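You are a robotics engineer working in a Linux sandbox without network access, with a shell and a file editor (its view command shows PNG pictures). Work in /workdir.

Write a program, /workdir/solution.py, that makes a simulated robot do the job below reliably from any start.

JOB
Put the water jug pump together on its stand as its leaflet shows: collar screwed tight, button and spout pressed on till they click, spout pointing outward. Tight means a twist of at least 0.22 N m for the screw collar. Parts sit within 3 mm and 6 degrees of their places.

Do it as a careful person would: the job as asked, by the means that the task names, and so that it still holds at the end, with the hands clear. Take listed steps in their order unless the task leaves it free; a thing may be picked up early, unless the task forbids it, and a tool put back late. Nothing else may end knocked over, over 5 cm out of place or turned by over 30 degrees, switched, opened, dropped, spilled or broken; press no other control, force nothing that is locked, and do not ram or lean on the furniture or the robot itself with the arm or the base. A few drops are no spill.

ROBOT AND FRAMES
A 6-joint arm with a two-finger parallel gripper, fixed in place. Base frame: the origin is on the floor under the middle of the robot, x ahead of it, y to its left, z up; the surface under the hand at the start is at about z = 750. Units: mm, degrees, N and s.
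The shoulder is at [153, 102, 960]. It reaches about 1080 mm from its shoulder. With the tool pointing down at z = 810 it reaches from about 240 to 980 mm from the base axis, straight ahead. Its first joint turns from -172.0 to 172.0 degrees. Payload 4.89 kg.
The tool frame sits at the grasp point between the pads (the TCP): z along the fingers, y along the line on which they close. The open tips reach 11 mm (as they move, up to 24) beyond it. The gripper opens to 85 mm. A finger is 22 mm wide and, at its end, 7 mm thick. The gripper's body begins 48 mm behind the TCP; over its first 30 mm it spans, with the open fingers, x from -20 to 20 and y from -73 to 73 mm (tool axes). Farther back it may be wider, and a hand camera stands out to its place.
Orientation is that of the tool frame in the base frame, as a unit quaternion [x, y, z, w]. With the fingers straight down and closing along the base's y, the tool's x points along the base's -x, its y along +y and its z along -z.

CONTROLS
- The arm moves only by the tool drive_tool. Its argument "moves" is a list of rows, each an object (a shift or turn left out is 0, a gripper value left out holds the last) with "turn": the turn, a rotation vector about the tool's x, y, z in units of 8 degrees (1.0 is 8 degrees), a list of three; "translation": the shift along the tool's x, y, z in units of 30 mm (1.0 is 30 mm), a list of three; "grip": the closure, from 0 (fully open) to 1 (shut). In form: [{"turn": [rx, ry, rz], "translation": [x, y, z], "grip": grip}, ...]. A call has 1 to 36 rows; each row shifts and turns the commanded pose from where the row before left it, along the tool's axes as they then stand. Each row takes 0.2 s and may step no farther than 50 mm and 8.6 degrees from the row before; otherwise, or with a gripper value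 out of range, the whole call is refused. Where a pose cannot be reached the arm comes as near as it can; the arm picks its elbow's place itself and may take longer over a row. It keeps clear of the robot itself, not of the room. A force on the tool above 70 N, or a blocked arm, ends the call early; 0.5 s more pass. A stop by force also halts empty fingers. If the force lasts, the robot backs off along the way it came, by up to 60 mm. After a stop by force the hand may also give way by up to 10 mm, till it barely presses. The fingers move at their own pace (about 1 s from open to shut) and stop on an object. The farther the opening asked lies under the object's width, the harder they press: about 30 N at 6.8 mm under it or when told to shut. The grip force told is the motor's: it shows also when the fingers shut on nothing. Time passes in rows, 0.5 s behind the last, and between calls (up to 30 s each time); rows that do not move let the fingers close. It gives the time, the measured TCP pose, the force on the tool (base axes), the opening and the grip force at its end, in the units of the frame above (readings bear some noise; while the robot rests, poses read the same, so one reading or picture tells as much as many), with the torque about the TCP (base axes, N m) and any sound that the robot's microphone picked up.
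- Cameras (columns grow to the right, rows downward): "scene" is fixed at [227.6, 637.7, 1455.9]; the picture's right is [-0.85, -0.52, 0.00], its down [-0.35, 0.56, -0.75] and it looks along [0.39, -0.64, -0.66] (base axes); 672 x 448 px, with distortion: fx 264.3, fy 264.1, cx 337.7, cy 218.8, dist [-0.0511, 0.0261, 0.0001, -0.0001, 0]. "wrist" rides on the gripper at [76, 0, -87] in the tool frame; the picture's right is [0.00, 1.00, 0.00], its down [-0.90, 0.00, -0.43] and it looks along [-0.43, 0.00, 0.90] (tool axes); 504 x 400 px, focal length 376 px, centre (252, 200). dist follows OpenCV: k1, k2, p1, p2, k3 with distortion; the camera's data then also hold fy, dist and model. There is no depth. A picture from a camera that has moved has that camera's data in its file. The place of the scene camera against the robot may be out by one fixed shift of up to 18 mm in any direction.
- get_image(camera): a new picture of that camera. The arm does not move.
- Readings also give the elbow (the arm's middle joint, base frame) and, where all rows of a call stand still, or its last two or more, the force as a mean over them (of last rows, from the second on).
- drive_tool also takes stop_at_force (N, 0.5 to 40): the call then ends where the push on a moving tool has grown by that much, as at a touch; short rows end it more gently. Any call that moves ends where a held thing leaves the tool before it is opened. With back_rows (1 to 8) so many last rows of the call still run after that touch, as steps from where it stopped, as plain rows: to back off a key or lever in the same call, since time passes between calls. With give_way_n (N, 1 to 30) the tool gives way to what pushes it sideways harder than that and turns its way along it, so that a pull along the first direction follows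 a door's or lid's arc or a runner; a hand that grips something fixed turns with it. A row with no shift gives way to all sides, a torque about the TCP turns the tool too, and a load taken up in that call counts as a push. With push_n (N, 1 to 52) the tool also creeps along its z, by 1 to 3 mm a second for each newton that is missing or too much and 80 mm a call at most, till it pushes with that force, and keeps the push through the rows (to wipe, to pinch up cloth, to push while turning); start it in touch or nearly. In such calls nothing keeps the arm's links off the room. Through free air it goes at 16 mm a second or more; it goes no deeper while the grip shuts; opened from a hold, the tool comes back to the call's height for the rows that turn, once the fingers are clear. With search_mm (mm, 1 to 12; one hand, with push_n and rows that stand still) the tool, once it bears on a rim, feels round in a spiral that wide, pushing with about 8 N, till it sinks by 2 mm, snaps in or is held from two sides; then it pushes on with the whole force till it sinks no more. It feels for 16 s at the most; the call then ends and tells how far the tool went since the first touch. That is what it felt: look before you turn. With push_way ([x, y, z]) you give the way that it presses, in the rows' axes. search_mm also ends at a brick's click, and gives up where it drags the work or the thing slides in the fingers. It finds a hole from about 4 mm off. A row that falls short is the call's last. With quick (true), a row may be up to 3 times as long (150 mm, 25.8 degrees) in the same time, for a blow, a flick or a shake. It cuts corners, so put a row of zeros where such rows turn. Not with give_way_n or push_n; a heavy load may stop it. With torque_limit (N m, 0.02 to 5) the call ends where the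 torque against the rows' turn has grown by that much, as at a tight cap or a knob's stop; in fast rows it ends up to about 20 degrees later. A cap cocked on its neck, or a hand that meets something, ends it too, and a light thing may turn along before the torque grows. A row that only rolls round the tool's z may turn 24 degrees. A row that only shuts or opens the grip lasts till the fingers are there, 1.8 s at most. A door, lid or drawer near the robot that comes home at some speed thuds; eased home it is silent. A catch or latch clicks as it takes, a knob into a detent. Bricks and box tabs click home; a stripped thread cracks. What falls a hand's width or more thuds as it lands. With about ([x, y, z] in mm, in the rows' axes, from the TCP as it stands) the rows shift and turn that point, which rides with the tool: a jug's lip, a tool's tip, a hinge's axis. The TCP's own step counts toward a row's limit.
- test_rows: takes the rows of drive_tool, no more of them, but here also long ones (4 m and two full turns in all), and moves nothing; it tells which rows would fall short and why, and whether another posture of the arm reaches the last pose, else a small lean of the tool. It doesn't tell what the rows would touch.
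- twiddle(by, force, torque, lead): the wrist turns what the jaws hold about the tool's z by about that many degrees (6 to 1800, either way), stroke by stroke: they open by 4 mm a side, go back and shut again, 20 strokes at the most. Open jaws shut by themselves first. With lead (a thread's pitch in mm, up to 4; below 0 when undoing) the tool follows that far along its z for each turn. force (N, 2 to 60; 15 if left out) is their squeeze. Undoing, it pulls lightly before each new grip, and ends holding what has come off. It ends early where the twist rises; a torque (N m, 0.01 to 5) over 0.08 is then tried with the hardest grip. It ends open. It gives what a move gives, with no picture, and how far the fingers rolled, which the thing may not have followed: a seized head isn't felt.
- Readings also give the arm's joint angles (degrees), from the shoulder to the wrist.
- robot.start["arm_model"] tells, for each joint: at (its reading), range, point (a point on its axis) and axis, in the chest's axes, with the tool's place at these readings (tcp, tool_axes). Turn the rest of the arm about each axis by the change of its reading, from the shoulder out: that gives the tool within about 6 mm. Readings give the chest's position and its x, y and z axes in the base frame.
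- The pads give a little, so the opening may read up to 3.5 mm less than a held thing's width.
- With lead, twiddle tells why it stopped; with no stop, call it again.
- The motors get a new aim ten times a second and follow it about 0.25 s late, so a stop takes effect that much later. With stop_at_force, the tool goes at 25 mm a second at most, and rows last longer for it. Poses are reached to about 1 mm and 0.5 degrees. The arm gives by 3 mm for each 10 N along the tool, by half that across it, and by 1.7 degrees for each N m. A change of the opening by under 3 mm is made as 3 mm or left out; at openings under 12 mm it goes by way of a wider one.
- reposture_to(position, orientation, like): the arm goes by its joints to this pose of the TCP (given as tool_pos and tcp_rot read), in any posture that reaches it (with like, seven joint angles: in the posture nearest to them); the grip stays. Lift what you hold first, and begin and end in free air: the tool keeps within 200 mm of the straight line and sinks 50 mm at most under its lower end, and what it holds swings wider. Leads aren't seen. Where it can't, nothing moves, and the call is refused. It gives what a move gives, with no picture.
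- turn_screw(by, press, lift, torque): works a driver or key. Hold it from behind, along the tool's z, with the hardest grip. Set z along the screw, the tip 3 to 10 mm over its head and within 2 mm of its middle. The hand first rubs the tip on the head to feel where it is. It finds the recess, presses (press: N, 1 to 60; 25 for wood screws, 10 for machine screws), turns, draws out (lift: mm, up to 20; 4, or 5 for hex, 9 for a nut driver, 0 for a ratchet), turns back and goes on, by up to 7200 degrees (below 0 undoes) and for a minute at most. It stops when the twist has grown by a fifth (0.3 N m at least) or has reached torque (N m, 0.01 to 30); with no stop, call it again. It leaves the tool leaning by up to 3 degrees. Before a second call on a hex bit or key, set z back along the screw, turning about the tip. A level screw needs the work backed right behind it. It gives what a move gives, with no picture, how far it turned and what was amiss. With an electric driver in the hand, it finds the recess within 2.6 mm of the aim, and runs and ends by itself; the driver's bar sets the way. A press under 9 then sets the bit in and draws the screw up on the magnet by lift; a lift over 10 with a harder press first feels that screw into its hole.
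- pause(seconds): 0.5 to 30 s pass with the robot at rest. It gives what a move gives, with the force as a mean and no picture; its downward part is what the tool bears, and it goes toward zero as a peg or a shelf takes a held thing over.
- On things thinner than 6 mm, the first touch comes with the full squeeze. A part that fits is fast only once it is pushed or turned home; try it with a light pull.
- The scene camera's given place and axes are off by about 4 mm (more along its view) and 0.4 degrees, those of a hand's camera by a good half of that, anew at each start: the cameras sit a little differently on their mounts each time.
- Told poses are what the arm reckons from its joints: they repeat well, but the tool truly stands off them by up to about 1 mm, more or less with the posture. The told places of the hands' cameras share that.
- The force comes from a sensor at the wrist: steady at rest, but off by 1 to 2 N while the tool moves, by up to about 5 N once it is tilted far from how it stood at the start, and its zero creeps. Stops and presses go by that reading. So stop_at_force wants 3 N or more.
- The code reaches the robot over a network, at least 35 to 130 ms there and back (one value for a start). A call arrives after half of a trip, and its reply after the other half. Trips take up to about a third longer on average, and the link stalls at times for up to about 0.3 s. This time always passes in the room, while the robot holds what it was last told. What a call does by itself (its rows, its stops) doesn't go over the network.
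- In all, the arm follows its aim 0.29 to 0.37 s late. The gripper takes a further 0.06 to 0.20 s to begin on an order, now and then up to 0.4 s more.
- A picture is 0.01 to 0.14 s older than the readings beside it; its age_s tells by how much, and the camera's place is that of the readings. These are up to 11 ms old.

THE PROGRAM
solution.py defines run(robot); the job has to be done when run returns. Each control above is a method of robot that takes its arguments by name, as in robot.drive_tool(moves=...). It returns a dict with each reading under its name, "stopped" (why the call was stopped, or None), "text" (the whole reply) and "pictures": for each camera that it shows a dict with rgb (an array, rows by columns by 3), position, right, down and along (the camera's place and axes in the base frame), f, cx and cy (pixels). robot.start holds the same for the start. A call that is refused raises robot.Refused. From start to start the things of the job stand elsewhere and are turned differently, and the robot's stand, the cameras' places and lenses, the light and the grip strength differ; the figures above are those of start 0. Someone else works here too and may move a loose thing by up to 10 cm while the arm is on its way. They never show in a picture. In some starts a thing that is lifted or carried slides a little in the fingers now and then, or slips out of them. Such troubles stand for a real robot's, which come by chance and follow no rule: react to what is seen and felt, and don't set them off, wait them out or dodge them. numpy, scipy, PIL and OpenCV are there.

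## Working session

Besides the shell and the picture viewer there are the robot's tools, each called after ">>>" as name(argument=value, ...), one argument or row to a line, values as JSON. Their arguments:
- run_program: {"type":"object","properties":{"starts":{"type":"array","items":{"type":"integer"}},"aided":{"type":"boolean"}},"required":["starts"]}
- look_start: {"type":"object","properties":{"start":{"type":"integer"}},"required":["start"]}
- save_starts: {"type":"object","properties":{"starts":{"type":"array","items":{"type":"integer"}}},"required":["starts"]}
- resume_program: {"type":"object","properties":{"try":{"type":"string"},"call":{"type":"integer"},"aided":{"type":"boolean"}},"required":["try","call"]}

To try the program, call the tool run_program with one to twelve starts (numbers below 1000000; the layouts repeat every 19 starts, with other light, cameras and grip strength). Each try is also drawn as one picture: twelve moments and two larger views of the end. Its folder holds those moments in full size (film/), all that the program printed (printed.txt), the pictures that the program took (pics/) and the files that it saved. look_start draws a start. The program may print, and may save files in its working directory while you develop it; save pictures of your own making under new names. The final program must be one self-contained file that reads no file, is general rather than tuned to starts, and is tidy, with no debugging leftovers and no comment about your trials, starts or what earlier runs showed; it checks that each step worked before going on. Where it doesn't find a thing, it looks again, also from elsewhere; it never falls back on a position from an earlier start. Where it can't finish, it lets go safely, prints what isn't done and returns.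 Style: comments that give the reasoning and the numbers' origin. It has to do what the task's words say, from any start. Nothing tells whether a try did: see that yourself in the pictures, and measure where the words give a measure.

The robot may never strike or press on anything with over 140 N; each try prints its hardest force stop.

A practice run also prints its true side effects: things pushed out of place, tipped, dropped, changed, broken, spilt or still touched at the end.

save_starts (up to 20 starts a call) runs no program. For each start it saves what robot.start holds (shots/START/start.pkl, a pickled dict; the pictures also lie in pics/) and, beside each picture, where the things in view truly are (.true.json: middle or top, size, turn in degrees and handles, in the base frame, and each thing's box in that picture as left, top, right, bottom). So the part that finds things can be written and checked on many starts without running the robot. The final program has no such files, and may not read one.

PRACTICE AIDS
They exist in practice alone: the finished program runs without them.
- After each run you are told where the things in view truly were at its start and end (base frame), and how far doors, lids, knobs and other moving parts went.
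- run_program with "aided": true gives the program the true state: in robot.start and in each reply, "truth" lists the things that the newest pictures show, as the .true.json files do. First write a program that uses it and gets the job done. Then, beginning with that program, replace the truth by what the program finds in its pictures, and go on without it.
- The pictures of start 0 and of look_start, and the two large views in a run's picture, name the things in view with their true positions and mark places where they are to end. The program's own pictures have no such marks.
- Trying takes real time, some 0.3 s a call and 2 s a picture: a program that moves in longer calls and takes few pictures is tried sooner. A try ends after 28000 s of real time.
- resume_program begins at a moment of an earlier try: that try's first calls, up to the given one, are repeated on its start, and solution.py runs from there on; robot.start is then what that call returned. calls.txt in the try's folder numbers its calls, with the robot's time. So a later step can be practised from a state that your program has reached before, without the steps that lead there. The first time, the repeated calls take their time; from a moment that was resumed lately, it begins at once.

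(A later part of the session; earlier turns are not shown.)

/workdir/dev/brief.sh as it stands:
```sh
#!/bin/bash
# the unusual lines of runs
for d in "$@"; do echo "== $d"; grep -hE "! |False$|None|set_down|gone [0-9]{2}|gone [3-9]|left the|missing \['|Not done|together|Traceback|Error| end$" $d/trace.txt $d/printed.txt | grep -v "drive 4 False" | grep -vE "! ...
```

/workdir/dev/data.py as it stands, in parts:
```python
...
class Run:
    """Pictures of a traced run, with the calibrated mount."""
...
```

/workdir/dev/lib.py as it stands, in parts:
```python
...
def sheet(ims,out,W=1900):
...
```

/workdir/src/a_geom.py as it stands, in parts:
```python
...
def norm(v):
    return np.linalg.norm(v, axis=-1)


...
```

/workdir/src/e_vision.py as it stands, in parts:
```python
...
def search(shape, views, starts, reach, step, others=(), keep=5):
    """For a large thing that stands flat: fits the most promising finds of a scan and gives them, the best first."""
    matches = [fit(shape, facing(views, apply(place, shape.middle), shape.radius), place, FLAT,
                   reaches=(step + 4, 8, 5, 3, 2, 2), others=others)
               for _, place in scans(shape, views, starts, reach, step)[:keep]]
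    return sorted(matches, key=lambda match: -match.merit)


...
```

>>> run_program(
  starts=[113,115,116,117,118,119,120,121,122,123,124,125],
  aided=true,
)

```text
start 113: the program ran to its end; ended at 705 s after 404 calls; force stops 0; side effects: none; picture: runs/037_start113/film.png
truly, at the start (base frame, mm): pump stand middle [606.0, 75.0, 790.0], turned -92.0 degrees; neck bung middle [741.0, 452.0, 758.0], turned 156.0 degrees; pump body middle [669.0, 328.0, 786.0], turned -5.0 degrees; riser tube middle [366.0, 260.0, 784.0], turned 101.0 degrees; valve ring middle [525.0, 223.0, 761.0], turned 98.0 degrees; pump spring middle [728.0, 147.0, 782.0], turned 75.0 degrees; pump bellows middle [757.0, -66.0, 782.0], turned 107.0 degrees; screw collar middle [607.0, -211.0, 768.0], turned -65.0 degrees; press button middle [468.0, -330.0, 759.0], turned 38.0 degrees; pump spout middle [670.0, -199.0, 808.0], turned -90.0 degrees; spout board middle [615.0, -165.0, 764.0], turned -90.0 degrees
truly, at the end (base frame, mm): pump stand middle [606.0, 75.0, 790.0], turned -92.0 degrees; pump body middle [606.0, 69.0, 821.0], turned -93.0 degrees; pump bellows middle [608.0, 89.0, 876.0], turned 67.0 degrees; screw collar middle [607.0, 89.0, 847.0], turned 124.0 degrees; press button middle [608.0, 89.0, 908.0], turned 82.0 degrees; pump spout middle [602.0, -8.0, 866.0], turned -94.0 degrees; pump leaflet middle [867.0, 73.0, 883.0], turned -89.0 degrees; pump parts board middle [629.0, 309.0, 770.0], turned -87.0 degrees; spout board middle [616.0, -165.0, 764.0], turned -90.0 degrees
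The pump is together.

start 115: the program ran to its end; ended at 2488 s after 1659 calls; force stops 0; side effects: none; picture: runs/037_start115/film.png
truly, at the start (base frame, mm): pump stand middle [686.0, 79.0, 790.0], turned -98.0 degrees; neck bung middle [527.0, 85.0, 758.0], turned 107.0 degrees; pump body middle [650.0, 383.0, 786.0], turned 101.0 degrees; riser tube middle [555.0, 217.0, 784.0], turned 100.0 degrees; valve ring middle [497.0, 236.0, 757.0], turned 24.0 degrees; pump spring middle [895.0, 406.0, 782.0], turned 128.0 degrees; pump bellows middle [483.0, -38.0, 782.0], turned 11.0 degrees; screw collar middle [651.0, -294.0, 764.0], turned 93.0 degrees; press button middle [891.0, -312.0, 759.0], turned -65.0 degrees; pump spout middle [712.0, -207.0, 808.0], turned -93.0 degrees; pump parts board middle [665.0, 315.0, 770.0], turned -90.0 degrees
truly, at the end (base frame, mm): pump stand middle [686.0, 79.0, 790.0], turned -98.0 degrees; pump body middle [686.0, 73.0, 822.0], turned -98.0 degrees; pump bellows middle [690.0, 94.0, 876.0], turned 25.0 degrees; screw collar middle [689.0, 93.0, 847.0], turned -4.0 degrees; pump spout middle [712.0, -207.0, 808.0], turned -93.0 degrees; pump leaflet middle [893.0, 68.0, 883.0], turned -90.0 degrees; pump parts board middle [665.0, 315.0, 770.0], turned -90.0 degrees; spout board middle [659.0, -170.0, 764.0], turned -93.0 degrees
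Trying again: the press button slipped out of the fingers
Trying again: the press button is not in sight
Trying again: the press button is not in sight
Trying again: the press button is not in sight
Trying again: the press button is not in sight
Trying again: the press button is not in sight
Trying again: the press button is not in sight
Trying again: the press button is not in sight
Trying again: the press button is not in sight
Trying again: the press button is not in sight
Trying again: the press button is not in sight
Trying again: the press button is not in sight
Trying again: the press button is not in sight
Trying again: the press button is not in sight
Not done: press button, pump spout

start 116: the program ran to its end; ended at 713 s after 400 calls; force stops 0; side effects: none; picture: runs/037_start116/film.png
truly, at the start (base frame, mm): pump stand middle [700.0, -170.0, 790.0], turned -95.0 degrees; neck bung middle [537.0, -12.0, 758.0], turned -179.0 degrees; pump body middle [612.0, 182.0, 780.0], turned 160.0 degrees; riser tube middle [823.0, 208.0, 784.0], turned -16.0 degrees; valve ring middle [746.0, 156.0, 765.0], turned -24.0 degrees; pump spring middle [821.0, 40.0, 790.0], turned -46.0 degrees; pump bellows middle [678.0, -424.0, 790.0], turned -154.0 degrees; screw collar middle [544.0, -424.0, 760.0], turned -173.0 degrees; press button middle [674.0, -514.0, 767.0], turned -15.0 degrees; pump spout middle [770.0, -449.0, 808.0], turned -90.0 degrees; pump parts board middle [724.0, 76.0, 770.0], turned -91.0 degrees
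truly, at the end (base frame, mm): pump stand middle [700.0, -170.0, 790.0], turned -95.0 degrees; pump body middle [700.0, -176.0, 821.0], turned -94.0 degrees; pump bellows middle [701.0, -156.0, 876.0], turned -109.0 degrees; screw collar middle [701.0, -156.0, 847.0], turned 51.0 degrees; press button middle [701.0, -156.0, 908.0], turned 16.0 degrees; pump spout middle [694.0, -252.0, 866.0], turned -94.0 degrees; pump parts board middle [724.0, 76.0, 770.0], turned -91.0 degrees; pump leaflet middle [967.0, -185.0, 883.0], turned -93.0 degrees
The pump is together.

start 117: the program ran to its end; ended at 811 s after 458 calls; force stops 0; side effects: none; picture: runs/037_start117/film.png
truly, at the start (base frame, mm): pump stand middle [650.0, 76.0, 790.0], turned -87.0 degrees; neck bung middle [510.0, 392.0, 764.0], turned -143.0 degrees; pump body middle [478.0, 281.0, 778.0], turned 7.0 degrees; riser tube middle [812.0, 358.0, 784.0], turned -99.0 degrees; valve ring middle [660.0, 280.0, 765.0], turned 14.0 degrees; pump spring middle [497.0, 65.0, 782.0], turned -138.0 degrees; pump bellows middle [466.0, 142.0, 782.0], turned 23.0 degrees; screw collar middle [529.0, -267.0, 765.0], turned -29.0 degrees; press button middle [440.0, -76.0, 759.0], turned 62.0 degrees; pump spout middle [676.0, -211.0, 808.0], turned -92.0 degrees; pump parts board middle [615.0, 315.0, 770.0], turned -90.0 degrees
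truly, at the end (base frame, mm): pump stand middle [650.0, 76.0, 790.0], turned -87.0 degrees; pump body middle [650.0, 70.0, 821.0], turned -86.0 degrees; pump bellows middle [648.0, 91.0, 876.0], turned 8.0 degrees; screw collar middle [649.0, 91.0, 847.0], turned -112.0 degrees; press button middle [648.0, 91.0, 908.0], turned 78.0 degrees; pump spout middle [655.0, -6.0, 866.0], turned -87.0 degrees; pump leaflet middle [857.0, 67.0, 883.0], turned -87.0 degrees; pump parts board middle [615.0, 315.0, 770.0], turned -90.0 degrees; spout board middle [622.0, -174.0, 764.0], turned -92.0 degrees
Trying again: the pump body slipped out of the fingers
Trying again: the screw collar slipped out of the fingers
The pump is together.

start 118: the program ran to its end; ended at 765 s after 433 calls; force stops 0; side effects: none; picture: runs/037_start118/film.png
truly, at the start (base frame, mm): pump stand middle [694.0, -215.0, 790.0], turned -88.0 degrees; neck bung middle [736.0, 156.0, 758.0], turned -77.0 degrees; pump body middle [529.0, 9.0, 781.0], turned -129.0 degrees; riser tube middle [678.0, -30.0, 792.0], turned 106.0 degrees; valve ring middle [920.0, 41.0, 757.0], turned -105.0 degrees; pump spring middle [508.0, -131.0, 782.0], turned -60.0 degrees; pump bellows middle [548.0, -225.0, 782.0], turned 7.0 degrees; screw collar middle [571.0, -661.0, 760.0], turned 96.0 degrees; press button middle [527.0, -455.0, 759.0], turned -165.0 degrees; pump spout middle [738.0, -470.0, 808.0], turned -88.0 degrees
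truly, at the end (base frame, mm): pump stand middle [694.0, -215.0, 790.0], turned -88.0 degrees; pump body middle [694.0, -221.0, 821.0], turned -88.0 degrees; pump bellows middle [693.0, -201.0, 876.0], turned 21.0 degrees; screw collar middle [693.0, -201.0, 847.0], turned -75.0 degrees; press button middle [693.0, -201.0, 908.0], turned -135.0 degrees; pump spout middle [696.0, -298.0, 866.0], turned -88.0 degrees; pump parts board middle [665.0, 15.0, 770.0], turned -90.0 degrees; pump leaflet middle [914.0, -219.0, 883.0], turned -89.0 degrees
The pump is together.

start 119: the program ran to its end; ended at 769 s after 416 calls; force stops 0; side effects: none; picture: runs/037_start119/film.png
truly, at the start (base frame, mm): pump stand middle [675.0, 45.0, 790.0], turned -90.0 degrees; neck bung middle [719.0, 422.0, 758.0], turned 91.0 degrees; pump body middle [557.0, 233.0, 786.0], turned -174.0 degrees; riser tube middle [558.0, 134.0, 784.0], turned 167.0 degrees; valve ring middle [799.0, 284.0, 757.0], turned -2.0 degrees; pump spring middle [887.0, 324.0, 782.0], turned 142.0 degrees; pump bellows middle [585.0, -286.0, 790.0], turned -16.0 degrees; screw collar middle [541.0, -33.0, 760.0], turned -117.0 degrees; press button middle [850.0, -282.0, 759.0], turned 165.0 degrees; pump spout middle [735.0, -282.0, 808.0], turned -95.0 degrees; pump parts board middle [665.0, 265.0, 770.0], turned -90.0 degrees
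truly, at the end (base frame, mm): pump stand middle [697.0, -19.0, 790.0], turned -93.0 degrees; pump body middle [697.0, -24.0, 821.0], turned -92.0 degrees; pump bellows middle [697.0, -3.0, 876.0], turned 14.0 degrees; screw collar middle [697.0, -4.0, 847.0], turned 72.0 degrees; press button middle [697.0, -3.0, 908.0], turned -179.0 degrees; pump spout middle [693.0, -100.0, 866.0], turned -93.0 degrees; pump leaflet middle [915.0, 14.0, 883.0], turned -87.0 degrees; spout board middle [684.0, -244.0, 764.0], turned -95.0 degrees; pump parts board middle [665.0, 265.0, 770.0], turned -90.0 degrees
The pump is together.

start 120: the program ran to its end; ended at 721 s after 426 calls; force stops 0; side effects: none; picture: runs/037_start120/film.png
truly, at the start (base frame, mm): pump stand middle [742.0, 71.0, 790.0], turned -103.0 degrees; neck bung middle [747.0, 303.0, 766.0], turned -78.0 degrees; pump body middle [644.0, 314.0, 786.0], turned -72.0 degrees; riser tube middle [873.0, 476.0, 784.0], turned -48.0 degrees; valve ring middle [757.0, 219.0, 765.0], turned -38.0 degrees; pump spring middle [937.0, 366.0, 782.0], turned 39.0 degrees; pump bellows middle [815.0, -124.0, 790.0], turned -19.0 degrees; screw collar middle [681.0, -149.0, 768.0], turned -2.0 degrees; press button middle [545.0, -190.0, 759.0], turned 25.0 degrees; pump spout middle [772.0, -216.0, 808.0], turned -90.0 degrees; spout board middle [717.0, -181.0, 764.0], turned -90.0 degrees
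truly, at the end (base frame, mm): pump stand middle [742.0, 71.0, 790.0], turned -103.0 degrees; pump body middle [741.0, 65.0, 821.0], turned -103.0 degrees; pump bellows middle [745.0, 84.0, 876.0], turned -34.0 degrees; screw collar middle [745.0, 85.0, 847.0], turned -156.0 degrees; press button middle [745.0, 84.0, 908.0], turned 60.0 degrees; pump spout middle [723.0, -9.0, 866.0], turned -104.0 degrees; pump leaflet middle [974.0, 66.0, 883.0], turned -90.0 degrees; pump parts board middle [715.0, 315.0, 770.0], turned -90.0 degrees; spout board middle [717.0, -181.0, 764.0], turned -90.0 degrees
Trying again: the press button is no longer where it was
The pump is together.

start 121: the program ran to its end; ended at 754 s after 401 calls; force stops 0; side effects: none; picture: runs/037_start121/film.png
truly, at the start (base frame, mm): pump stand middle [731.0, 333.0, 790.0], turned -37.0 degrees; neck bung middle [503.0, 253.0, 758.0], turned 140.0 degrees; pump body middle [401.0, 464.0, 783.0], turned -61.0 degrees; riser tube middle [493.0, 666.0, 784.0], turned 103.0 degrees; valve ring middle [414.0, 573.0, 757.0], turned 60.0 degrees; pump spring middle [548.0, 523.0, 790.0], turned -59.0 degrees; pump bellows middle [815.0, 75.0, 790.0], turned -155.0 degrees; screw collar middle [744.0, 116.0, 764.0], turned -55.0 degrees; press button middle [604.0, 236.0, 759.0], turned -146.0 degrees; pump spout middle [961.0, 149.0, 808.0], turned -40.0 degrees; pump parts board middle [549.0, 478.0, 770.0], turned -49.0 degrees
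truly, at the end (base frame, mm): pump stand middle [731.0, 333.0, 790.0], turned -37.0 degrees; pump body middle [736.0, 330.0, 821.0], turned -35.0 degrees; pump bellows middle [719.0, 343.0, 876.0], turned -124.0 degrees; screw collar middle [719.0, 342.0, 847.0], turned 139.0 degrees; press button middle [719.0, 343.0, 908.0], turned -130.0 degrees; pump spout middle [798.0, 286.0, 866.0], turned -35.0 degrees; pump leaflet middle [845.0, 503.0, 883.0], turned -45.0 degrees; pump parts board middle [549.0, 478.0, 770.0], turned -49.0 degrees
The pump is together.

start 122: the program ran to its end; ended at 729 s after 403 calls; force stops 0; side effects: none; picture: runs/037_start122/film.png
truly, at the start (base frame, mm): pump stand middle [631.0, -27.0, 790.0], turned -96.0 degrees; neck bung middle [420.0, 189.0, 758.0], turned 9.0 degrees; pump body middle [662.0, 171.0, 786.0], turned 62.0 degrees; riser tube middle [664.0, 301.0, 792.0], turned 39.0 degrees; valve ring middle [549.0, 337.0, 757.0], turned 65.0 degrees; pump spring middle [514.0, 32.0, 782.0], turned -10.0 degrees; pump bellows middle [672.0, -199.0, 790.0], turned 85.0 degrees; screw collar middle [463.0, -265.0, 760.0], turned 167.0 degrees; press button middle [616.0, -325.0, 767.0], turned 73.0 degrees; pump spout middle [691.0, -314.0, 808.0], turned -93.0 degrees; spout board middle [637.0, -277.0, 764.0], turned -93.0 degrees
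truly, at the end (base frame, mm): pump stand middle [631.0, -27.0, 790.0], turned -96.0 degrees; pump body middle [631.0, -33.0, 821.0], turned -95.0 degrees; pump bellows middle [632.0, -12.0, 876.0], turned 106.0 degrees; screw collar middle [633.0, -12.0, 847.0], turned 12.0 degrees; press button middle [632.0, -12.0, 908.0], turned 89.0 degrees; pump spout middle [624.0, -109.0, 866.0], turned -95.0 degrees; pump leaflet middle [878.0, 3.0, 883.0], turned -91.0 degrees; pump parts board middle [629.0, 204.0, 770.0], turned -89.0 degrees
The pump is together.

start 123: the program ran to its end; ended at 904 s after 508 calls; force stops 0; side effects: none; picture: runs/037_start123/film.png
truly, at the start (base frame, mm): pump stand middle [778.0, -16.0, 790.0], turned -99.0 degrees; neck bung middle [939.0, 423.0, 758.0], turned 114.0 degrees; pump body middle [580.0, 246.0, 778.0], turned -114.0 degrees; riser tube middle [644.0, -6.0, 784.0], turned 39.0 degrees; valve ring middle [872.0, 244.0, 762.0], turned 78.0 degrees; pump spring middle [569.0, 96.0, 782.0], turned -178.0 degrees; pump bellows middle [908.0, -256.0, 772.0], turned -92.0 degrees; screw collar middle [527.0, -185.0, 760.0], turned 169.0 degrees; press button middle [701.0, -272.0, 767.0], turned 10.0 degrees; pump spout middle [810.0, -298.0, 808.0], turned -91.0 degrees; pump parts board middle [765.0, 215.0, 770.0], turned -90.0 degrees
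truly, at the end (base frame, mm): pump stand middle [778.0, -16.0, 790.0], turned -99.0 degrees; pump body middle [778.0, -22.0, 821.0], turned -98.0 degrees; pump bellows middle [780.0, -1.0, 876.0], turned -100.0 degrees; screw collar middle [781.0, -1.0, 847.0], turned 15.0 degrees; press button middle [780.0, -1.0, 908.0], turned 22.0 degrees; pump spout middle [766.0, -97.0, 866.0], turned -100.0 degrees; pump parts board middle [765.0, 215.0, 770.0], turned -90.0 degrees; pump leaflet middle [1022.0, -44.0, 883.0], turned -87.0 degrees; spout board middle [756.0, -263.0, 764.0], turned -91.0 degrees
Trying again: the valve ring slipped out of the fingers
Trying again: the fingers did not close on the press button
The pump is together.

start 124: the program ran to its end; ended at 760 s after 425 calls; force stops 0; side effects: none; picture: runs/037_start124/film.png
truly, at the start (base frame, mm): pump stand middle [552.0, 544.0, 790.0], turned -45.0 degrees; neck bung middle [317.0, 908.0, 758.0], turned 145.0 degrees; pump body middle [375.0, 605.0, 786.0], turned 135.0 degrees; riser tube middle [457.0, 942.0, 784.0], turned -26.0 degrees; valve ring middle [363.0, 781.0, 765.0], turned -2.0 degrees; pump spring middle [664.0, 476.0, 782.0], turned 125.0 degrees; pump bellows middle [554.0, 249.0, 782.0], turned 150.0 degrees; screw collar middle [659.0, 278.0, 768.0], turned 69.0 degrees; press button middle [749.0, 228.0, 767.0], turned 109.0 degrees; pump spout middle [792.0, 368.0, 808.0], turned -45.0 degrees; pump parts board middle [389.0, 693.0, 770.0], turned -45.0 degrees
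truly, at the end (base frame, mm): pump stand middle [552.0, 544.0, 790.0], turned -45.0 degrees; pump body middle [556.0, 540.0, 821.0], turned -45.0 degrees; pump bellows middle [541.0, 554.0, 876.0], turned 179.0 degrees; screw collar middle [541.0, 555.0, 847.0], turned -148.0 degrees; press button middle [541.0, 554.0, 908.0], turned -161.0 degrees; pump spout middle [610.0, 486.0, 866.0], turned -45.0 degrees; pump leaflet middle [704.0, 715.0, 883.0], turned -42.0 degrees; pump parts board middle [389.0, 693.0, 770.0], turned -45.0 degrees
Trying again: the fingers did not close on the pump spout
The pump is together.

start 125: the program ran to its end; ended at 802 s after 451 calls; force stops 0; side effects: none; picture: runs/037_start125/film.png
truly, at the start (base frame, mm): pump stand middle [646.0, -25.0, 790.0], turned -97.0 degrees; neck bung middle [631.0, 379.0, 758.0], turned 140.0 degrees; pump body middle [474.0, 29.0, 778.0], turned -145.0 degrees; riser tube middle [546.0, 207.0, 792.0], turned 146.0 degrees; valve ring middle [778.0, 268.0, 757.0], turned -103.0 degrees; pump spring middle [660.0, 216.0, 790.0], turned -165.0 degrees; pump bellows middle [631.0, -203.0, 790.0], turned 160.0 degrees; screw collar middle [524.0, -194.0, 765.0], turned -55.0 degrees; press button middle [545.0, -465.0, 759.0], turned -152.0 degrees; pump spout middle [696.0, -297.0, 808.0], turned -92.0 degrees; pump parts board middle [606.0, 205.0, 770.0], turned -89.0 degrees; pump leaflet middle [878.0, -22.0, 883.0], turned -90.0 degrees
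truly, at the end (base frame, mm): pump stand middle [646.0, -25.0, 790.0], turned -97.0 degrees; pump body middle [645.0, -31.0, 821.0], turned -98.0 degrees; pump bellows middle [647.0, -10.0, 876.0], turned -169.0 degrees; screw collar middle [648.0, -11.0, 847.0], turned 104.0 degrees; press button middle [647.0, -10.0, 908.0], turned -110.0 degrees; pump spout middle [635.0, -107.0, 866.0], turned -98.0 degrees; pump leaflet middle [878.0, -22.0, 883.0], turned -90.0 degrees; pump parts board middle [606.0, 205.0, 770.0], turned -89.0 degrees; spout board middle [642.0, -261.0, 764.0], turned -92.0 degrees
Trying again: the valve ring slipped out of the fingers
Trying again: the press button slipped out of the fingers
The pump is together.
```

```bash
cd /workdir && grep -n "press button" runs/037_start115/trace.txt | head -30; grep -n -B12 -A25 "slipped out" runs/037_start115/trace.txt | cut -c1-260 | head -80; cat dev/data.py; cat dev/lib.py
```

```text
88: 317  74   88 > fit press button
89: 326  76   88   locate press button [ 890.6 -313.1  749.2] t0.5 y0 ERR [-0.3 -1.1 -0.3] tilt 1/0
90: 334  77   88   take press button gap 48.7 force 37 slant 0 pose [-29.   0.   0.   6.]
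93: 340  78   89   ! line_up press button True Trouble('the press button slipped out of the fingers')
94: 340  78   89   ! insert press button Trouble('the press button slipped out of the fingers')
95: 340  78   89 ! fit press button Trouble('the press button slipped out of the fingers')
96: 340  78   89 > fit press button
97: 346  80   89   find press button 0.00 
99: 367  90   91   find press button 0.00 
101: 388 100   93   find press button 0.00 
103: 408 110   95   find press button 0.00 
105: 430 120   96   find press button 0.00 
106: 430 120   96   ! locate press button Trouble('the press button is not in sight')
107: 430 120   96   ! take press button Trouble('the press button is not in sight')
108: 430 120   96 ! fit press button Trouble('the press button is not in sight')
109: 430 120   96 > fit press button
111: 451 130   98   find press button 0.00 
113: 471 140  100   find press button 0.00 
115: 491 150  102   find press button 0.00 
117: 512 160  104   find press button 0.00 
119: 532 170  106   find press button 0.00 
120: 532 170  106   ! locate press button Trouble('the press button is not in sight')
121: 532 170  106   ! take press button Trouble('the press button is not in sight')
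122: 532 170  106 ! fit press button Trouble('the press button is not in sight')
123: 532 170  106 > fit press button
125: 553 180  108   find press button 0.00 
127: 573 190  110   find press button 0.00 
129: 593 200  112   find press button 0.00 
131: 613 210  114   find press button 0.00 
133: 634 220  115   find press button 0.00 
81- 307  73   87     drive  True tcp [689.6  92.5 865.7] F [0.7, -0.7, -0.2] T [0.04, 0.02, 0.35] gap 58.9/37.7  []
82- 308  73   87     drive  True tcp [689.8  92.7 865.6] F [0.5, -0.6, 0.3] T [0.02, 0.04, 0.67] gap 58.9/37.4  []
83- 311  73   87   screw  True
84- 311  73   87   > press screw collar
85- 316  74   88     drive 4 False tcp [689.2  93.  878.5] F [0.2, -0.1, 1.1] T [-0.01, 0.01, 0.02] gap 45.9/0.6 stopped in row 20: the force on the tool changed by as much  []
86- 317  74   88   press screw collar -0.33325600450712045
87- 317  74   88 fit screw collar True
88- 317  74   88 > fit press button
89- 326  76   88   locate press button [ 890.6 -313.1  749.2] t0.5 y0 ERR [-0.3 -1.1 -0.3] tilt 1/0
90- 334  77   88   take press button gap 48.7 force 37 slant 0 pose [-29.   0.   0.   6.]
91- 336  78   88   in_fingers [-0.  -0.1 -0.8] [-0.1 -0.1 -0. ] 0.90 ERR [-0.4 -0.9 -0. ] tilt 0/0
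92- 338  78   89   drive  False tcp [ 821.2 -198.6  916.6] F [0.7, -0.4, -0.4] T [0.06, 0.09, -0.02] gap 41.2/0.1 stopped in row 10: the held thing left the tool; the command ['heard: thud']
93: 340  78   89   ! line_up press button True Trouble('the press button slipped out of the fingers')
94: 340  78   89   ! insert press button Trouble('the press button slipped out of the fingers')
95: 340  78   89 ! fit press button Trouble('the press button slipped out of the fingers')
96- 340  78   89 > fit press button
97- 346  80   89   find press button 0.00 
98- 367  90   90   survey 1 10
99- 367  90   91   find press button 0.00 
100- 388 100   92   survey 2 10
101- 388 100   93   find press button 0.00 
102- 408 110   93   survey 3 10
103- 408 110   95   find press button 0.00 
104- 430 120   95   survey 4 10
105- 430 120   96   find press button 0.00 
106- 430 120   96   ! locate press button Trouble('the press button is not in sight')
107- 430 120   96   ! take press button Trouble('the press button is not in sight')
108- 430 120   96 ! fit press button Trouble('the press button is not in sight')
109- 430 120   96 > fit press button
110- 451 130   97   survey 0 10
111- 451 130   98   find press button 0.00 
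112- 471 140   99   survey 1 10
113- 471 140  100   find press button 0.00 
114- 491 150  101   survey 2 10
115- 491 150  102   find press button 0.00 
116- 512 160  103   survey 3 10
117- 512 160  104   find press button 0.00 
118- 532 170  105   survey 4 10
119- 532 170  106   find press button 0.00 
120- 532 170  106   ! locate press button Trouble('the press button is not in sight')
exec(open('/workdir/dev/lib.py').read())
MOUNT=pose((77.05,-0.15,-86.25),np.array([[0,1,0],[-0.9024,0,-0.4309],[-0.4309,0,0.9024]]).T)
def load(k):
    d=glob.glob('/workdir/runs/02[23]_start%d'%(38+k))[0]
    L=pickle.load(open(d+'/log.pkl','rb')); truth={}
    for e in L[::-1]:
        for t in e[3]: truth.setdefault(t['name'],t)
    return [View(e[1],e[2],MOUNT,MOUNT) for e in L],truth
def err(part,place,t):
    c=apply(place,part.shape.middle); return '%s %.0f,%.0f t%d/%d'%(part.name.split()[1][:4],norm((c-t['centre'])[:2]),(c-t['centre'])[2],tilt_of(place),t['tilt'])
def bench(k,views=True):
    V,tr=load(k) if views else ([],None); lf,st,mount,bo,ho,lo=pickle.load(open('/workdir/cache/bench%d.pkl'%k,'rb'))
    b=Bench(lf); b.stand=st; b.boards=[(BOARD,p) for p in bo[:2]]; b.holders=[(HOLDERS[0 if t else 1][1],p) for t,p in ho[:2]]
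    b.loose={p:lo[p.name] for p in PARTS if p.name in lo}
    for v in V: v.mount_at(mount)
    return b,V,tr
def pic(run,call,gap=85,shift=None,mount=None):
    f='/workdir/runs/%s/pics/%03d_wrist'%(run,call); p=json.load(open(f+'.json')); p['rgb']=cv2.imread(f+'.png')[:,:,::-1].copy()
    return View(p,gap,MOUNT,mount if mount is not None else pose(shift)@MOUNT if shift is not None else MOUNT)
def calls(run): return sorted(int(os.path.basename(f).split('_')[0]) for f in glob.glob('/workdir/runs/%s/pics/*_wrist.png'%run))[1:]
class Run:
    """Pictures of a traced run, with the calibrated mount."""
    def __init__(s,run):
        s.run=run; s.C=calls(run); f='/workdir/cache/%s.pkl'%run
        if os.path.exists('/workdir/runs/%s/log.pkl'%run):
            s.log=pickle.load(open('/workdir/runs/%s/log.pkl'%run,'rb')); s.told,s.mount,s.stand=s.log['told'],s.log['mount'],s.log['stand']; return
        s.log=None
        st=pickle.load(open('/workdir/shots/%s/start.pkl'%run.split('start')[1],'rb'))
        s.told=s.mount=inv(pose(st['tool_pos'],Rotation.from_quat(st['tcp_rot']).as_matrix()))@camera_of(st['pictures']['wrist'])
        if not os.path.exists(f):
            import re
            m=re.search(r'\d+ +(\d+) +\d+ explore +stand \[([^\]]*)\] t\S+ y(\S+)',open('/workdir/runs/%s/printed.txt'%run).read())
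            n=int(m[1]); pickle.dump(calibrate([s(k) for k in range(n-3,n+1)],upright([float(x) for x in m[2].split()],float(m[3])),s.told)[1:],open(f,'wb'))
        s.stand,s.mount=pickle.load(open(f,'rb'))
    def __call__(s,n,gap=85):
        if s.log: gap=s.log['pics'][n]['gap']
        f='/workdir/runs/%s/pics/%03d_wrist'%(s.run,s.C[n-1]); p=json.load(open(f+'.json')); p['rgb']=cv2.imread(f+'.png')[:,:,::-1].copy()
        return View(p,gap,s.told,s.mount)
    def bench(s,n):
        e=s.log['pics'][n]; b=Bench(e['leaflet']); b.stand=e['stand']; N={p.name:p for p in PARTS}
        b.boards=[(BOARD,p) for p in e['boards']]; b.holders=[(HOLDERS[k][1],p) for k,p in e['holders']]
        b.loose={N[k]:v for k,v in e['loose'].items()}; b.seated={N[k]:v for k,v in e['seated'].items()}; return b
import glob,pickle,json,time,sys,os
for _f in sorted(glob.glob('/workdir/src/[a-z]_*.py')): exec(compile(open(_f).read(),_f,'exec'))
def overlay(view,items,sc=3,pad=12,others=(),gamma=0.75):
    pts=[view.edges(s,inv(view.camera)@T,others)[1] for s,T in items]
    allp=np.concatenate(pts)
    if not len(allp): return np.zeros((50,50,3),np.uint8)
    lo=np.maximum(allp.min(0)-pad,0).astype(int); hi=(allp.max(0)+pad).astype(int)
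    im=view.rgb[lo[1]:hi[1],lo[0]:hi[0],::-1]
    im=cv2.resize((255*(im/255.)**gamma).astype(np.uint8),None,fx=sc,fy=sc,interpolation=cv2.INTER_CUBIC)
    for k,uv in enumerate(pts):
        for p in uv: cv2.circle(im,tuple(np.round(((p-lo+0.5)*sc-0.5)*8).astype(int)),8,[(0,255,0),(255,0,255),(0,255,255)][k%3],-1,cv2.LINE_AA,3)
    return im[::-1,::-1].copy()
def sheet(ims,out,W=1900):
    rows=[[]]
    for i in ims:
        if sum(j.shape[1] for j in rows[-1])+i.shape[1]>W and rows[-1]: rows.append([])
        rows[-1].append(i)
    R=[]
    for r in rows:
        h=max(i.shape[0] for i in r); x=np.hstack([np.pad(i,((0,h-i.shape[0]),(0,0),(0,0))) for i in r]); R.append(x)
    w=max(r.shape[1] for r in R)
    cv2.imwrite(out,np.vstack([np.pad(r,((0,0),(0,w-r.shape[1]),(0,0))) for r in R]))
np.set_printoptions(precision=2,suppress=True,linewidth=160)
```

View /workdir/runs/037_start115/film.png

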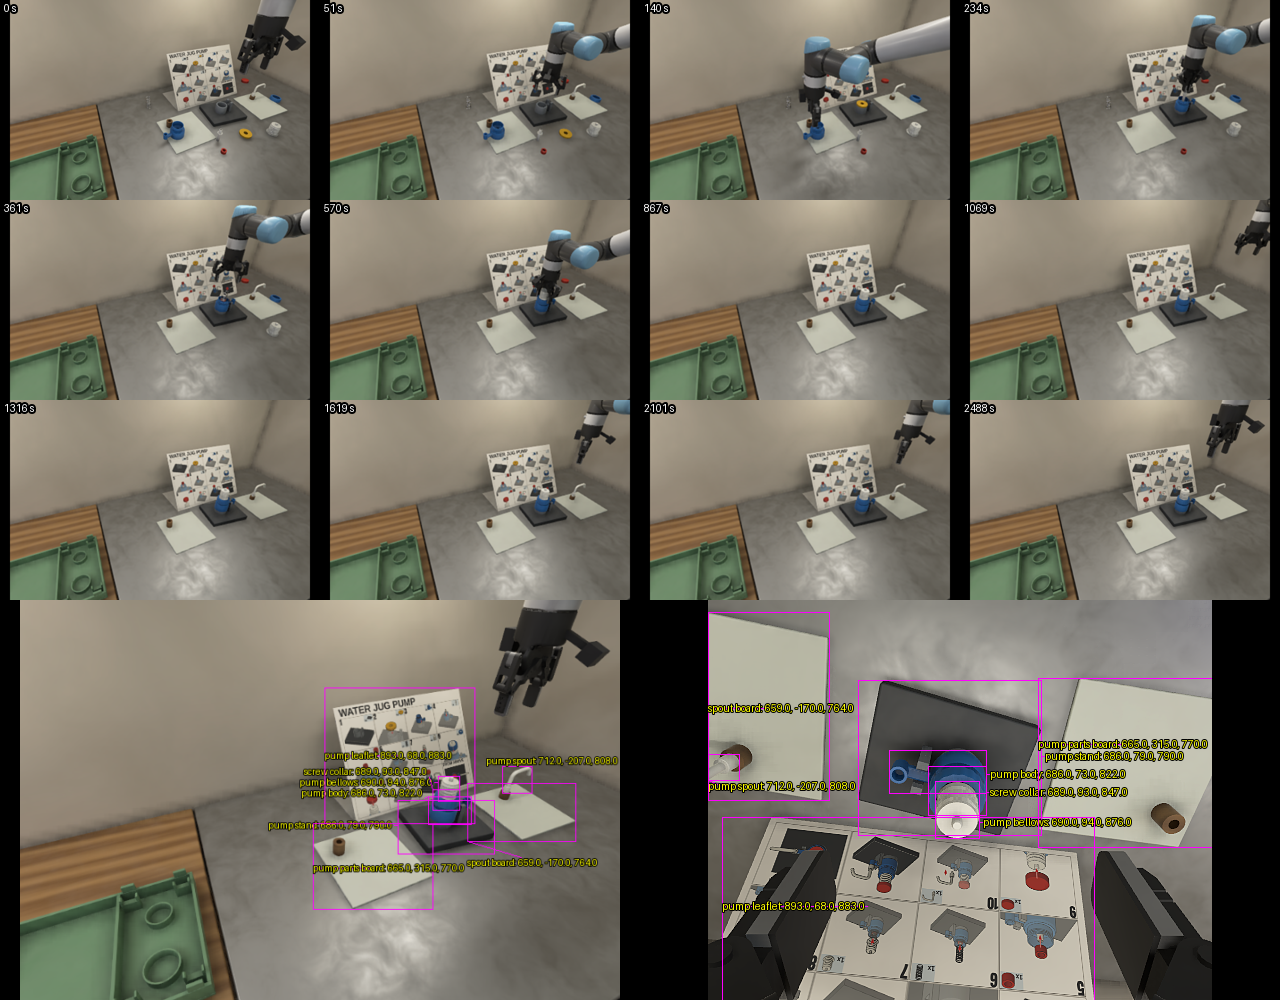

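```bash
cd /workdir && cat > /tmp/q.py <<'EOF'
exec(open('/workdir/dev/data.py').read())
R=Run('037_start115'); last=None
for n,e in R.log['pics'].items():
    t=e['truth'].get('press button')
    if t and (last is None or t!=last) and n>70: print(n,t)
    last=t
print(R.log['pics'][79]['leaflet'])
sheet([cv2.resize(R(n).rgb[::-1,::-1,::-1],None,fx=.9,fy=.9) for n in (78,79,80,85,86,87,95,96,97,105,106,107)],'/workdir/pics/a.png')
EOF
OMP_NUM_THREADS=1 python3 /tmp/q.py; ls runs/037_start115/film; sed -n 330,345p runs/037_start115/calls.txt | cut -c1-300
```

```text
78 {'name': 'press button', 'centre': [891.0, -312.0, 781.0], 'size': [49.0, 49.0, 19.0], 'yaw': -65.0, 'tilt': 0, 'foot_top_z': [772.0, 791.0]}
[[  0.01   1.     0.   895.13]
 [ -1.     0.01  -0.    66.02]
 [ -0.    -0.     1.   750.  ]
 [  0.     0.     0.     1.  ]]
00_0s.png
01_51s.png
02_140s.png
03_234s.png
04_361s.png
05_570s.png
06_867s.png
07_1069s.png
08_1316s.png
09_1619s.png
10_2101s.png
11_2488s.png
330 621.8 s drive_tool
331 621.9 s get_image
332 623.0 s drive_tool
333 627.2 s drive_tool
334 629.5 s drive_tool
335 631.1 s drive_tool
336 631.2 s get_image
337 632.4 s drive_tool
338 635.0 s drive_tool
339 636.9 s drive_tool
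340 638.2 s drive_tool
341 639.3 s drive_tool
342 641.1 s drive_tool
343 642.5 s drive_tool
344 642.6 s get_image
345 645.7 s drive_tool
```

View /workdir/pics/a.png

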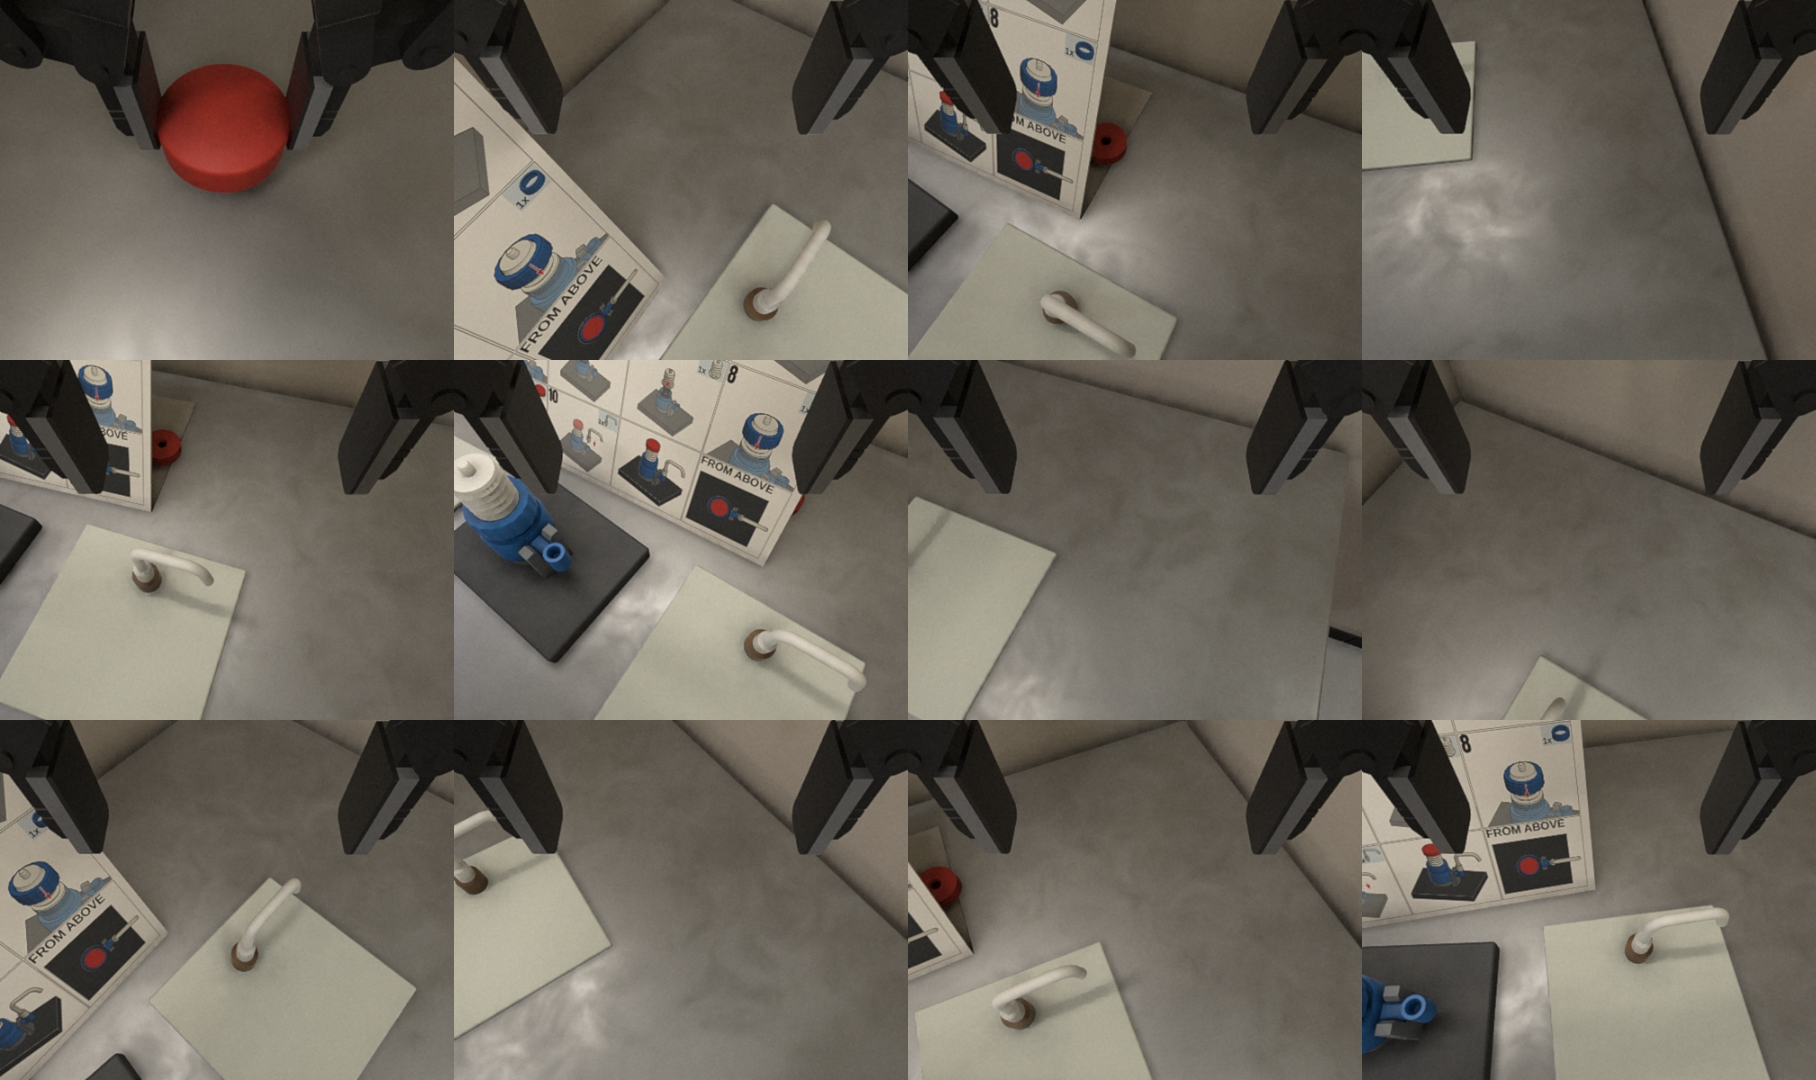

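```bash
cd /workdir && cat > dev/t_fall.py <<'EOF'
import glob,re,numpy as np
rows=[]
for f in sorted(glob.glob('/workdir/runs/03*/trace.txt')+glob.glob('/workdir/runs/02[6-9]*/trace.txt')):
    L=open(f).read().split('\n')
    for i,l in enumerate(L):
        m=re.search(r"! fit (\w+ \w+) Trouble\('the \w+ \w+ slipped",l)
        if not m: continue
        part=m[1]; d=[x for x in L[max(0,i-6):i] if ' drive ' in x and 'tcp' in x]
        if not d: continue
        tcp=np.array(re.search(r'tcp \[([^\]]*)\]',d[-1])[1].split(),float); row=re.search(r'row (\d+)',d[-1])
        tk=[x for x in L[:i] if ' take '+part in x and 'gap' in x]; calls=int(d[-1].split()[0])-int(tk[-1].split()[0]) if tk else -1
        nx=[x for x in L[i:] if re.search(r'  locate '+part+r' \[',x)]
        if nx:
            p=np.array(re.search(r'\[([^\]]*)\]',nx[0])[1].split(),float); t=re.search(r' t([\d.]+)',nx[0])[1]
            rows.append((tcp[2]-750,np.linalg.norm((p-tcp)[:2]),part,t,f.split('/')[3],calls,row and row[1]))
        else: rows.append((tcp[2]-750,-1,part,'',f.split('/')[3],calls,row and row[1]))
for r in sorted(rows): print('%4.0f %4.0f %-13s tilt %-6s %s calls %d row %s'%r)
EOF
python3 dev/t_fall.py
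```

```text
  54    1 valve ring    tilt 0.9    037_start125 calls 1 row 4
  76  103 pump bellows  tilt 85.8   034_start94 calls 1 row 4
  89    6 pump body     tilt 0.1    033_start81 calls 1 row 4
  97   42 pump spout    tilt 95.5   036_start101 calls 3 row 1
 108    2 pump bellows  tilt 0.4    034_start72 calls 4 row 1
 109   75 pump spring   tilt 0.3    034_start89 calls 4 row 6
 118   41 valve ring    tilt 0.9    034_start89 calls 4 row 4
 118   52 neck bung     tilt 0.6    032_start73 calls 4 row 6
 122   31 valve ring    tilt 0.7    037_start123 calls 4 row 6
 124   73 valve ring    tilt 1.4    032_start72 calls 4 row 6
 142   37 screw collar  tilt 179.5  032_start72 calls 4 row 5
 143   48 valve ring    tilt 0.7    036_start110 calls 4 row 13
 145   27 screw collar  tilt 1.2    032_start72 calls 3 row 4
 148   62 pump body     tilt 9.5    037_start117 calls 4 row 7
 151   33 pump body     tilt 0.1    032_start70 calls 4 row 4
 152   29 pump body     tilt 0.1    033_start81 calls 4 row 5
 152   63 valve ring    tilt 0.6    035_start99 calls 4 row 14
 153   35 press button  tilt 0.8    037_start125 calls 4 row 12
 154    8 press button  tilt 1.4    033_start65 calls 3 row 4
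 159   57 screw collar  tilt 1.4    036_start111 calls 4 row 4
 160  122 pump bellows  tilt 0.2    034_start94 calls 4 row 8
 164   64 pump spring   tilt 86.0   035_start99 calls 4 row 4
 165   57 pump spring   tilt 0.7    032_start70 calls 4 row 14
 167   -1 press button  tilt        037_start115 calls 4 row 10
 171  227 pump body     tilt 90.4   036_start107 calls 69 row 12
 176   20 press button  tilt 1.6    032_start69 calls 4 row 10
 176   41 pump body     tilt 0.1    035_start102 calls 4 row 7
 178   31 screw collar  tilt 1.3    032_start72 calls 3 row 6
 185   33 press button  tilt 179.1  034_start85 calls 4 row 7
 185   54 screw collar  tilt 1.2    035_start98 calls 4 row 12
 188   51 riser tube    tilt 84.0   035_start101 calls 4 row 14
 193   26 riser tube    tilt 0.0    034_start91 calls 4 row 14
 194   22 press button  tilt 1.2    033_start65 calls 4 row 9
 196   89 screw collar  tilt 1.5    037_start117 calls 4 row 14
 196   10 press button  tilt 0.7    036_start102 calls 4 row 1
 196   45 press button  tilt 0.1    035_start96 calls 4 row 8
 197    2 riser tube    tilt 83.7   034_start85 calls 3 row 3
 237   34 pump spout    tilt 89.4   036_start107 calls 6 row 11
```

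```bash
cd /workdir && N=16 dev/brief.sh $(ls -d runs/037_* | grep -v 115) | cut -c1-150; for d in runs/037_*; do tail -1 $d/trace.txt; done
```

```text
== runs/037_start113
 404  93   99 end
The pump is together.
== runs/037_start116
 400  92   71 end
The pump is together.
== runs/037_start117
  91  30   47   drive  False tcp [547.5 215.5 898.2] F [0.1, -0.1, -0.4] T [0.01, 0.02, 0.02] gap 42.2/0.0 stopped in row 7: the held thing left the t
  93  30   47 ! fit pump body Trouble('the pump body slipped out of the fingers')
 280  76   69   drive  False tcp [636.8 -41.  945.6] F [0.1, -0.1, -0.1] T [0.02, 0.01, 0.03] gap 49.6/0.1 stopped in row 14: the held thing left the 
 282  76   69 ! fit screw collar Trouble('the screw collar slipped out of the fingers')
 458 106   80 end
The pump is together.
== runs/037_start118
  65  22   39   set_down  
  65  22   39 fit neck bung False
 433  98   73 end
The pump is together.
== runs/037_start119
 416  98   98 end
The pump is together.
== runs/037_start120
 327  77   68 ! fit press button Trouble('the press button is no longer where it was')
 426  99   76 end
The pump is together.
== runs/037_start121
 401  92   74 end
The pump is together.
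== runs/037_start122
 403  93   73 end
The pump is together.
== runs/037_start123
 158  46   52   drive  False tcp [858.9 161.8 871.9] F [-0.2, -0.9, -0.6] T [0.09, -0.06, 0.04] gap 13.7/0.1 stopped in row 6: the held thing left the
 160  46   52 ! fit valve ring Trouble('the valve ring slipped out of the fingers')
 254  68   63   set_down  
 254  68   63 fit pump bellows False
 407  93   76 ! fit press button Trouble('the fingers did not close on the press button')
 487 112   83   line_up pump spout False False
 508 116   85 end
The pump is together.
== runs/037_start124
 387  88   76 ! fit pump spout Trouble('the fingers did not close on the pump spout')
 425  97   80 end
The pump is together.
== runs/037_start125
 147  43   76   drive  False tcp [778.3 267.  804.3] F [0.5, 0.4, 0.0] T [-0.06, 0.06, 0.0] gap 14.1/0.2 stopped in row 4: the held thing left the too
 149  43   76 ! fit valve ring Trouble('the valve ring slipped out of the fingers')
 358  83   90   drive  False tcp [ 644.9 -217.9  903.2] F [-0.3, 1.4, -0.2] T [-0.18, -0.06, 0.0] gap 40.0/0.1 stopped in row 12: the held thing left 
 360  83   90 ! fit press button Trouble('the press button slipped out of the fingers')
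 451 103   97 end
The pump is together.
 404  93   99 end
1659 720  207 end
 400  92   71 end
 458 106   80 end
 433  98   73 end
 416  98   98 end
 426  99   76 end
 401  92   74 end
 403  93   73 end
 508 116   85 end
 425  97   80 end
 451 103   97 end
```

```bash
cd /workdir && grep -c "crack" runs/03*/trace.txt | grep -v ":0"; grep -hE "heard" runs/03[5-7]*/trace.txt | grep -oE "heard: [^']*" | sort | uniq -c; grep -E "! fit .*not in sight" runs/03*/trace.txt | awk -F: '{print $1}' | uniq -c; grep -h "screw  " -B3 runs/037_*/trace.txt | grep -E "drive" | awk 'NR%3==0' | cut -c1-140
```

```text
     64 heard: snap
      9 heard: thud
      2 runs/032_start72/trace.txt
      3 runs/033_start72/trace.txt
      4 runs/033_start77/trace.txt
     10 runs/035_start102/trace.txt
     13 runs/037_start115/trace.txt
 309  74   92     drive  True tcp [607.4  89.9 865.3] F [1.4, 0.2, 0.3] T [-0.1, 0.17, 0.53] gap 58.0/33.0  []
 308  73   87     drive  True tcp [689.8  92.7 865.6] F [0.5, -0.6, 0.3] T [0.02, 0.04, 0.67] gap 58.9/37.4  []
 305  73   64     drive  True tcp [ 702.8 -154.2  865.5] F [0.7, 0.2, -0.2] T [-0.13, -0.02, 0.46] gap 58.5/31.6  []
 362  87   72     drive  True tcp [650.7  91.7 865.6] F [0.5, -0.3, -0.1] T [0.06, -0.11, 0.57] gap 58.8/43.2  []
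 339  79   65     drive  True tcp [ 693.6 -199.8  865.4] F [3.4, 0.0, -0.2] T [-0.02, -0.11, 0.47] gap 58.8/34.3  []
 321  79   91     drive  True tcp [698.9  -3.6 865.8] F [0.0, -0.4, -0.5] T [-0.04, -0.04, 0.67] gap 58.0/34.8  []
 304  73   67     drive  True tcp [747.   84.4 865.6] F [1.1, 0.4, 0.7] T [-0.11, 0.09, 0.51] gap 58.9/23.5  []
 308  73   67     drive  True tcp [719.1 343.3 865.3] F [0.5, 0.9, 0.0] T [-0.11, 0.04, 0.52] gap 58.0/35.4  []
 309  74   65     drive  True tcp [633.7 -12.4 864.6] F [0.4, -0.7, -0.4] T [0.02, 0.03, 0.61] gap 58.9/32.5  []
 379  89   75     drive  True tcp [782.3  -1.2 865.6] F [0.6, -1.0, 0.0] T [0.01, 0.01, 0.62] gap 58.8/41.2  []
 314  75   71     drive  True tcp [541.8 555.8 865.3] F [0.9, 2.1, 0.5] T [-0.26, -0.02, 0.5] gap 58.0/42.9  []
 328  78   89     drive  True tcp [648.4 -10.6 865.5] F [4.3, -0.3, 0.3] T [-0.17, -0.12, 0.49] gap 58.7/41.4  []
```

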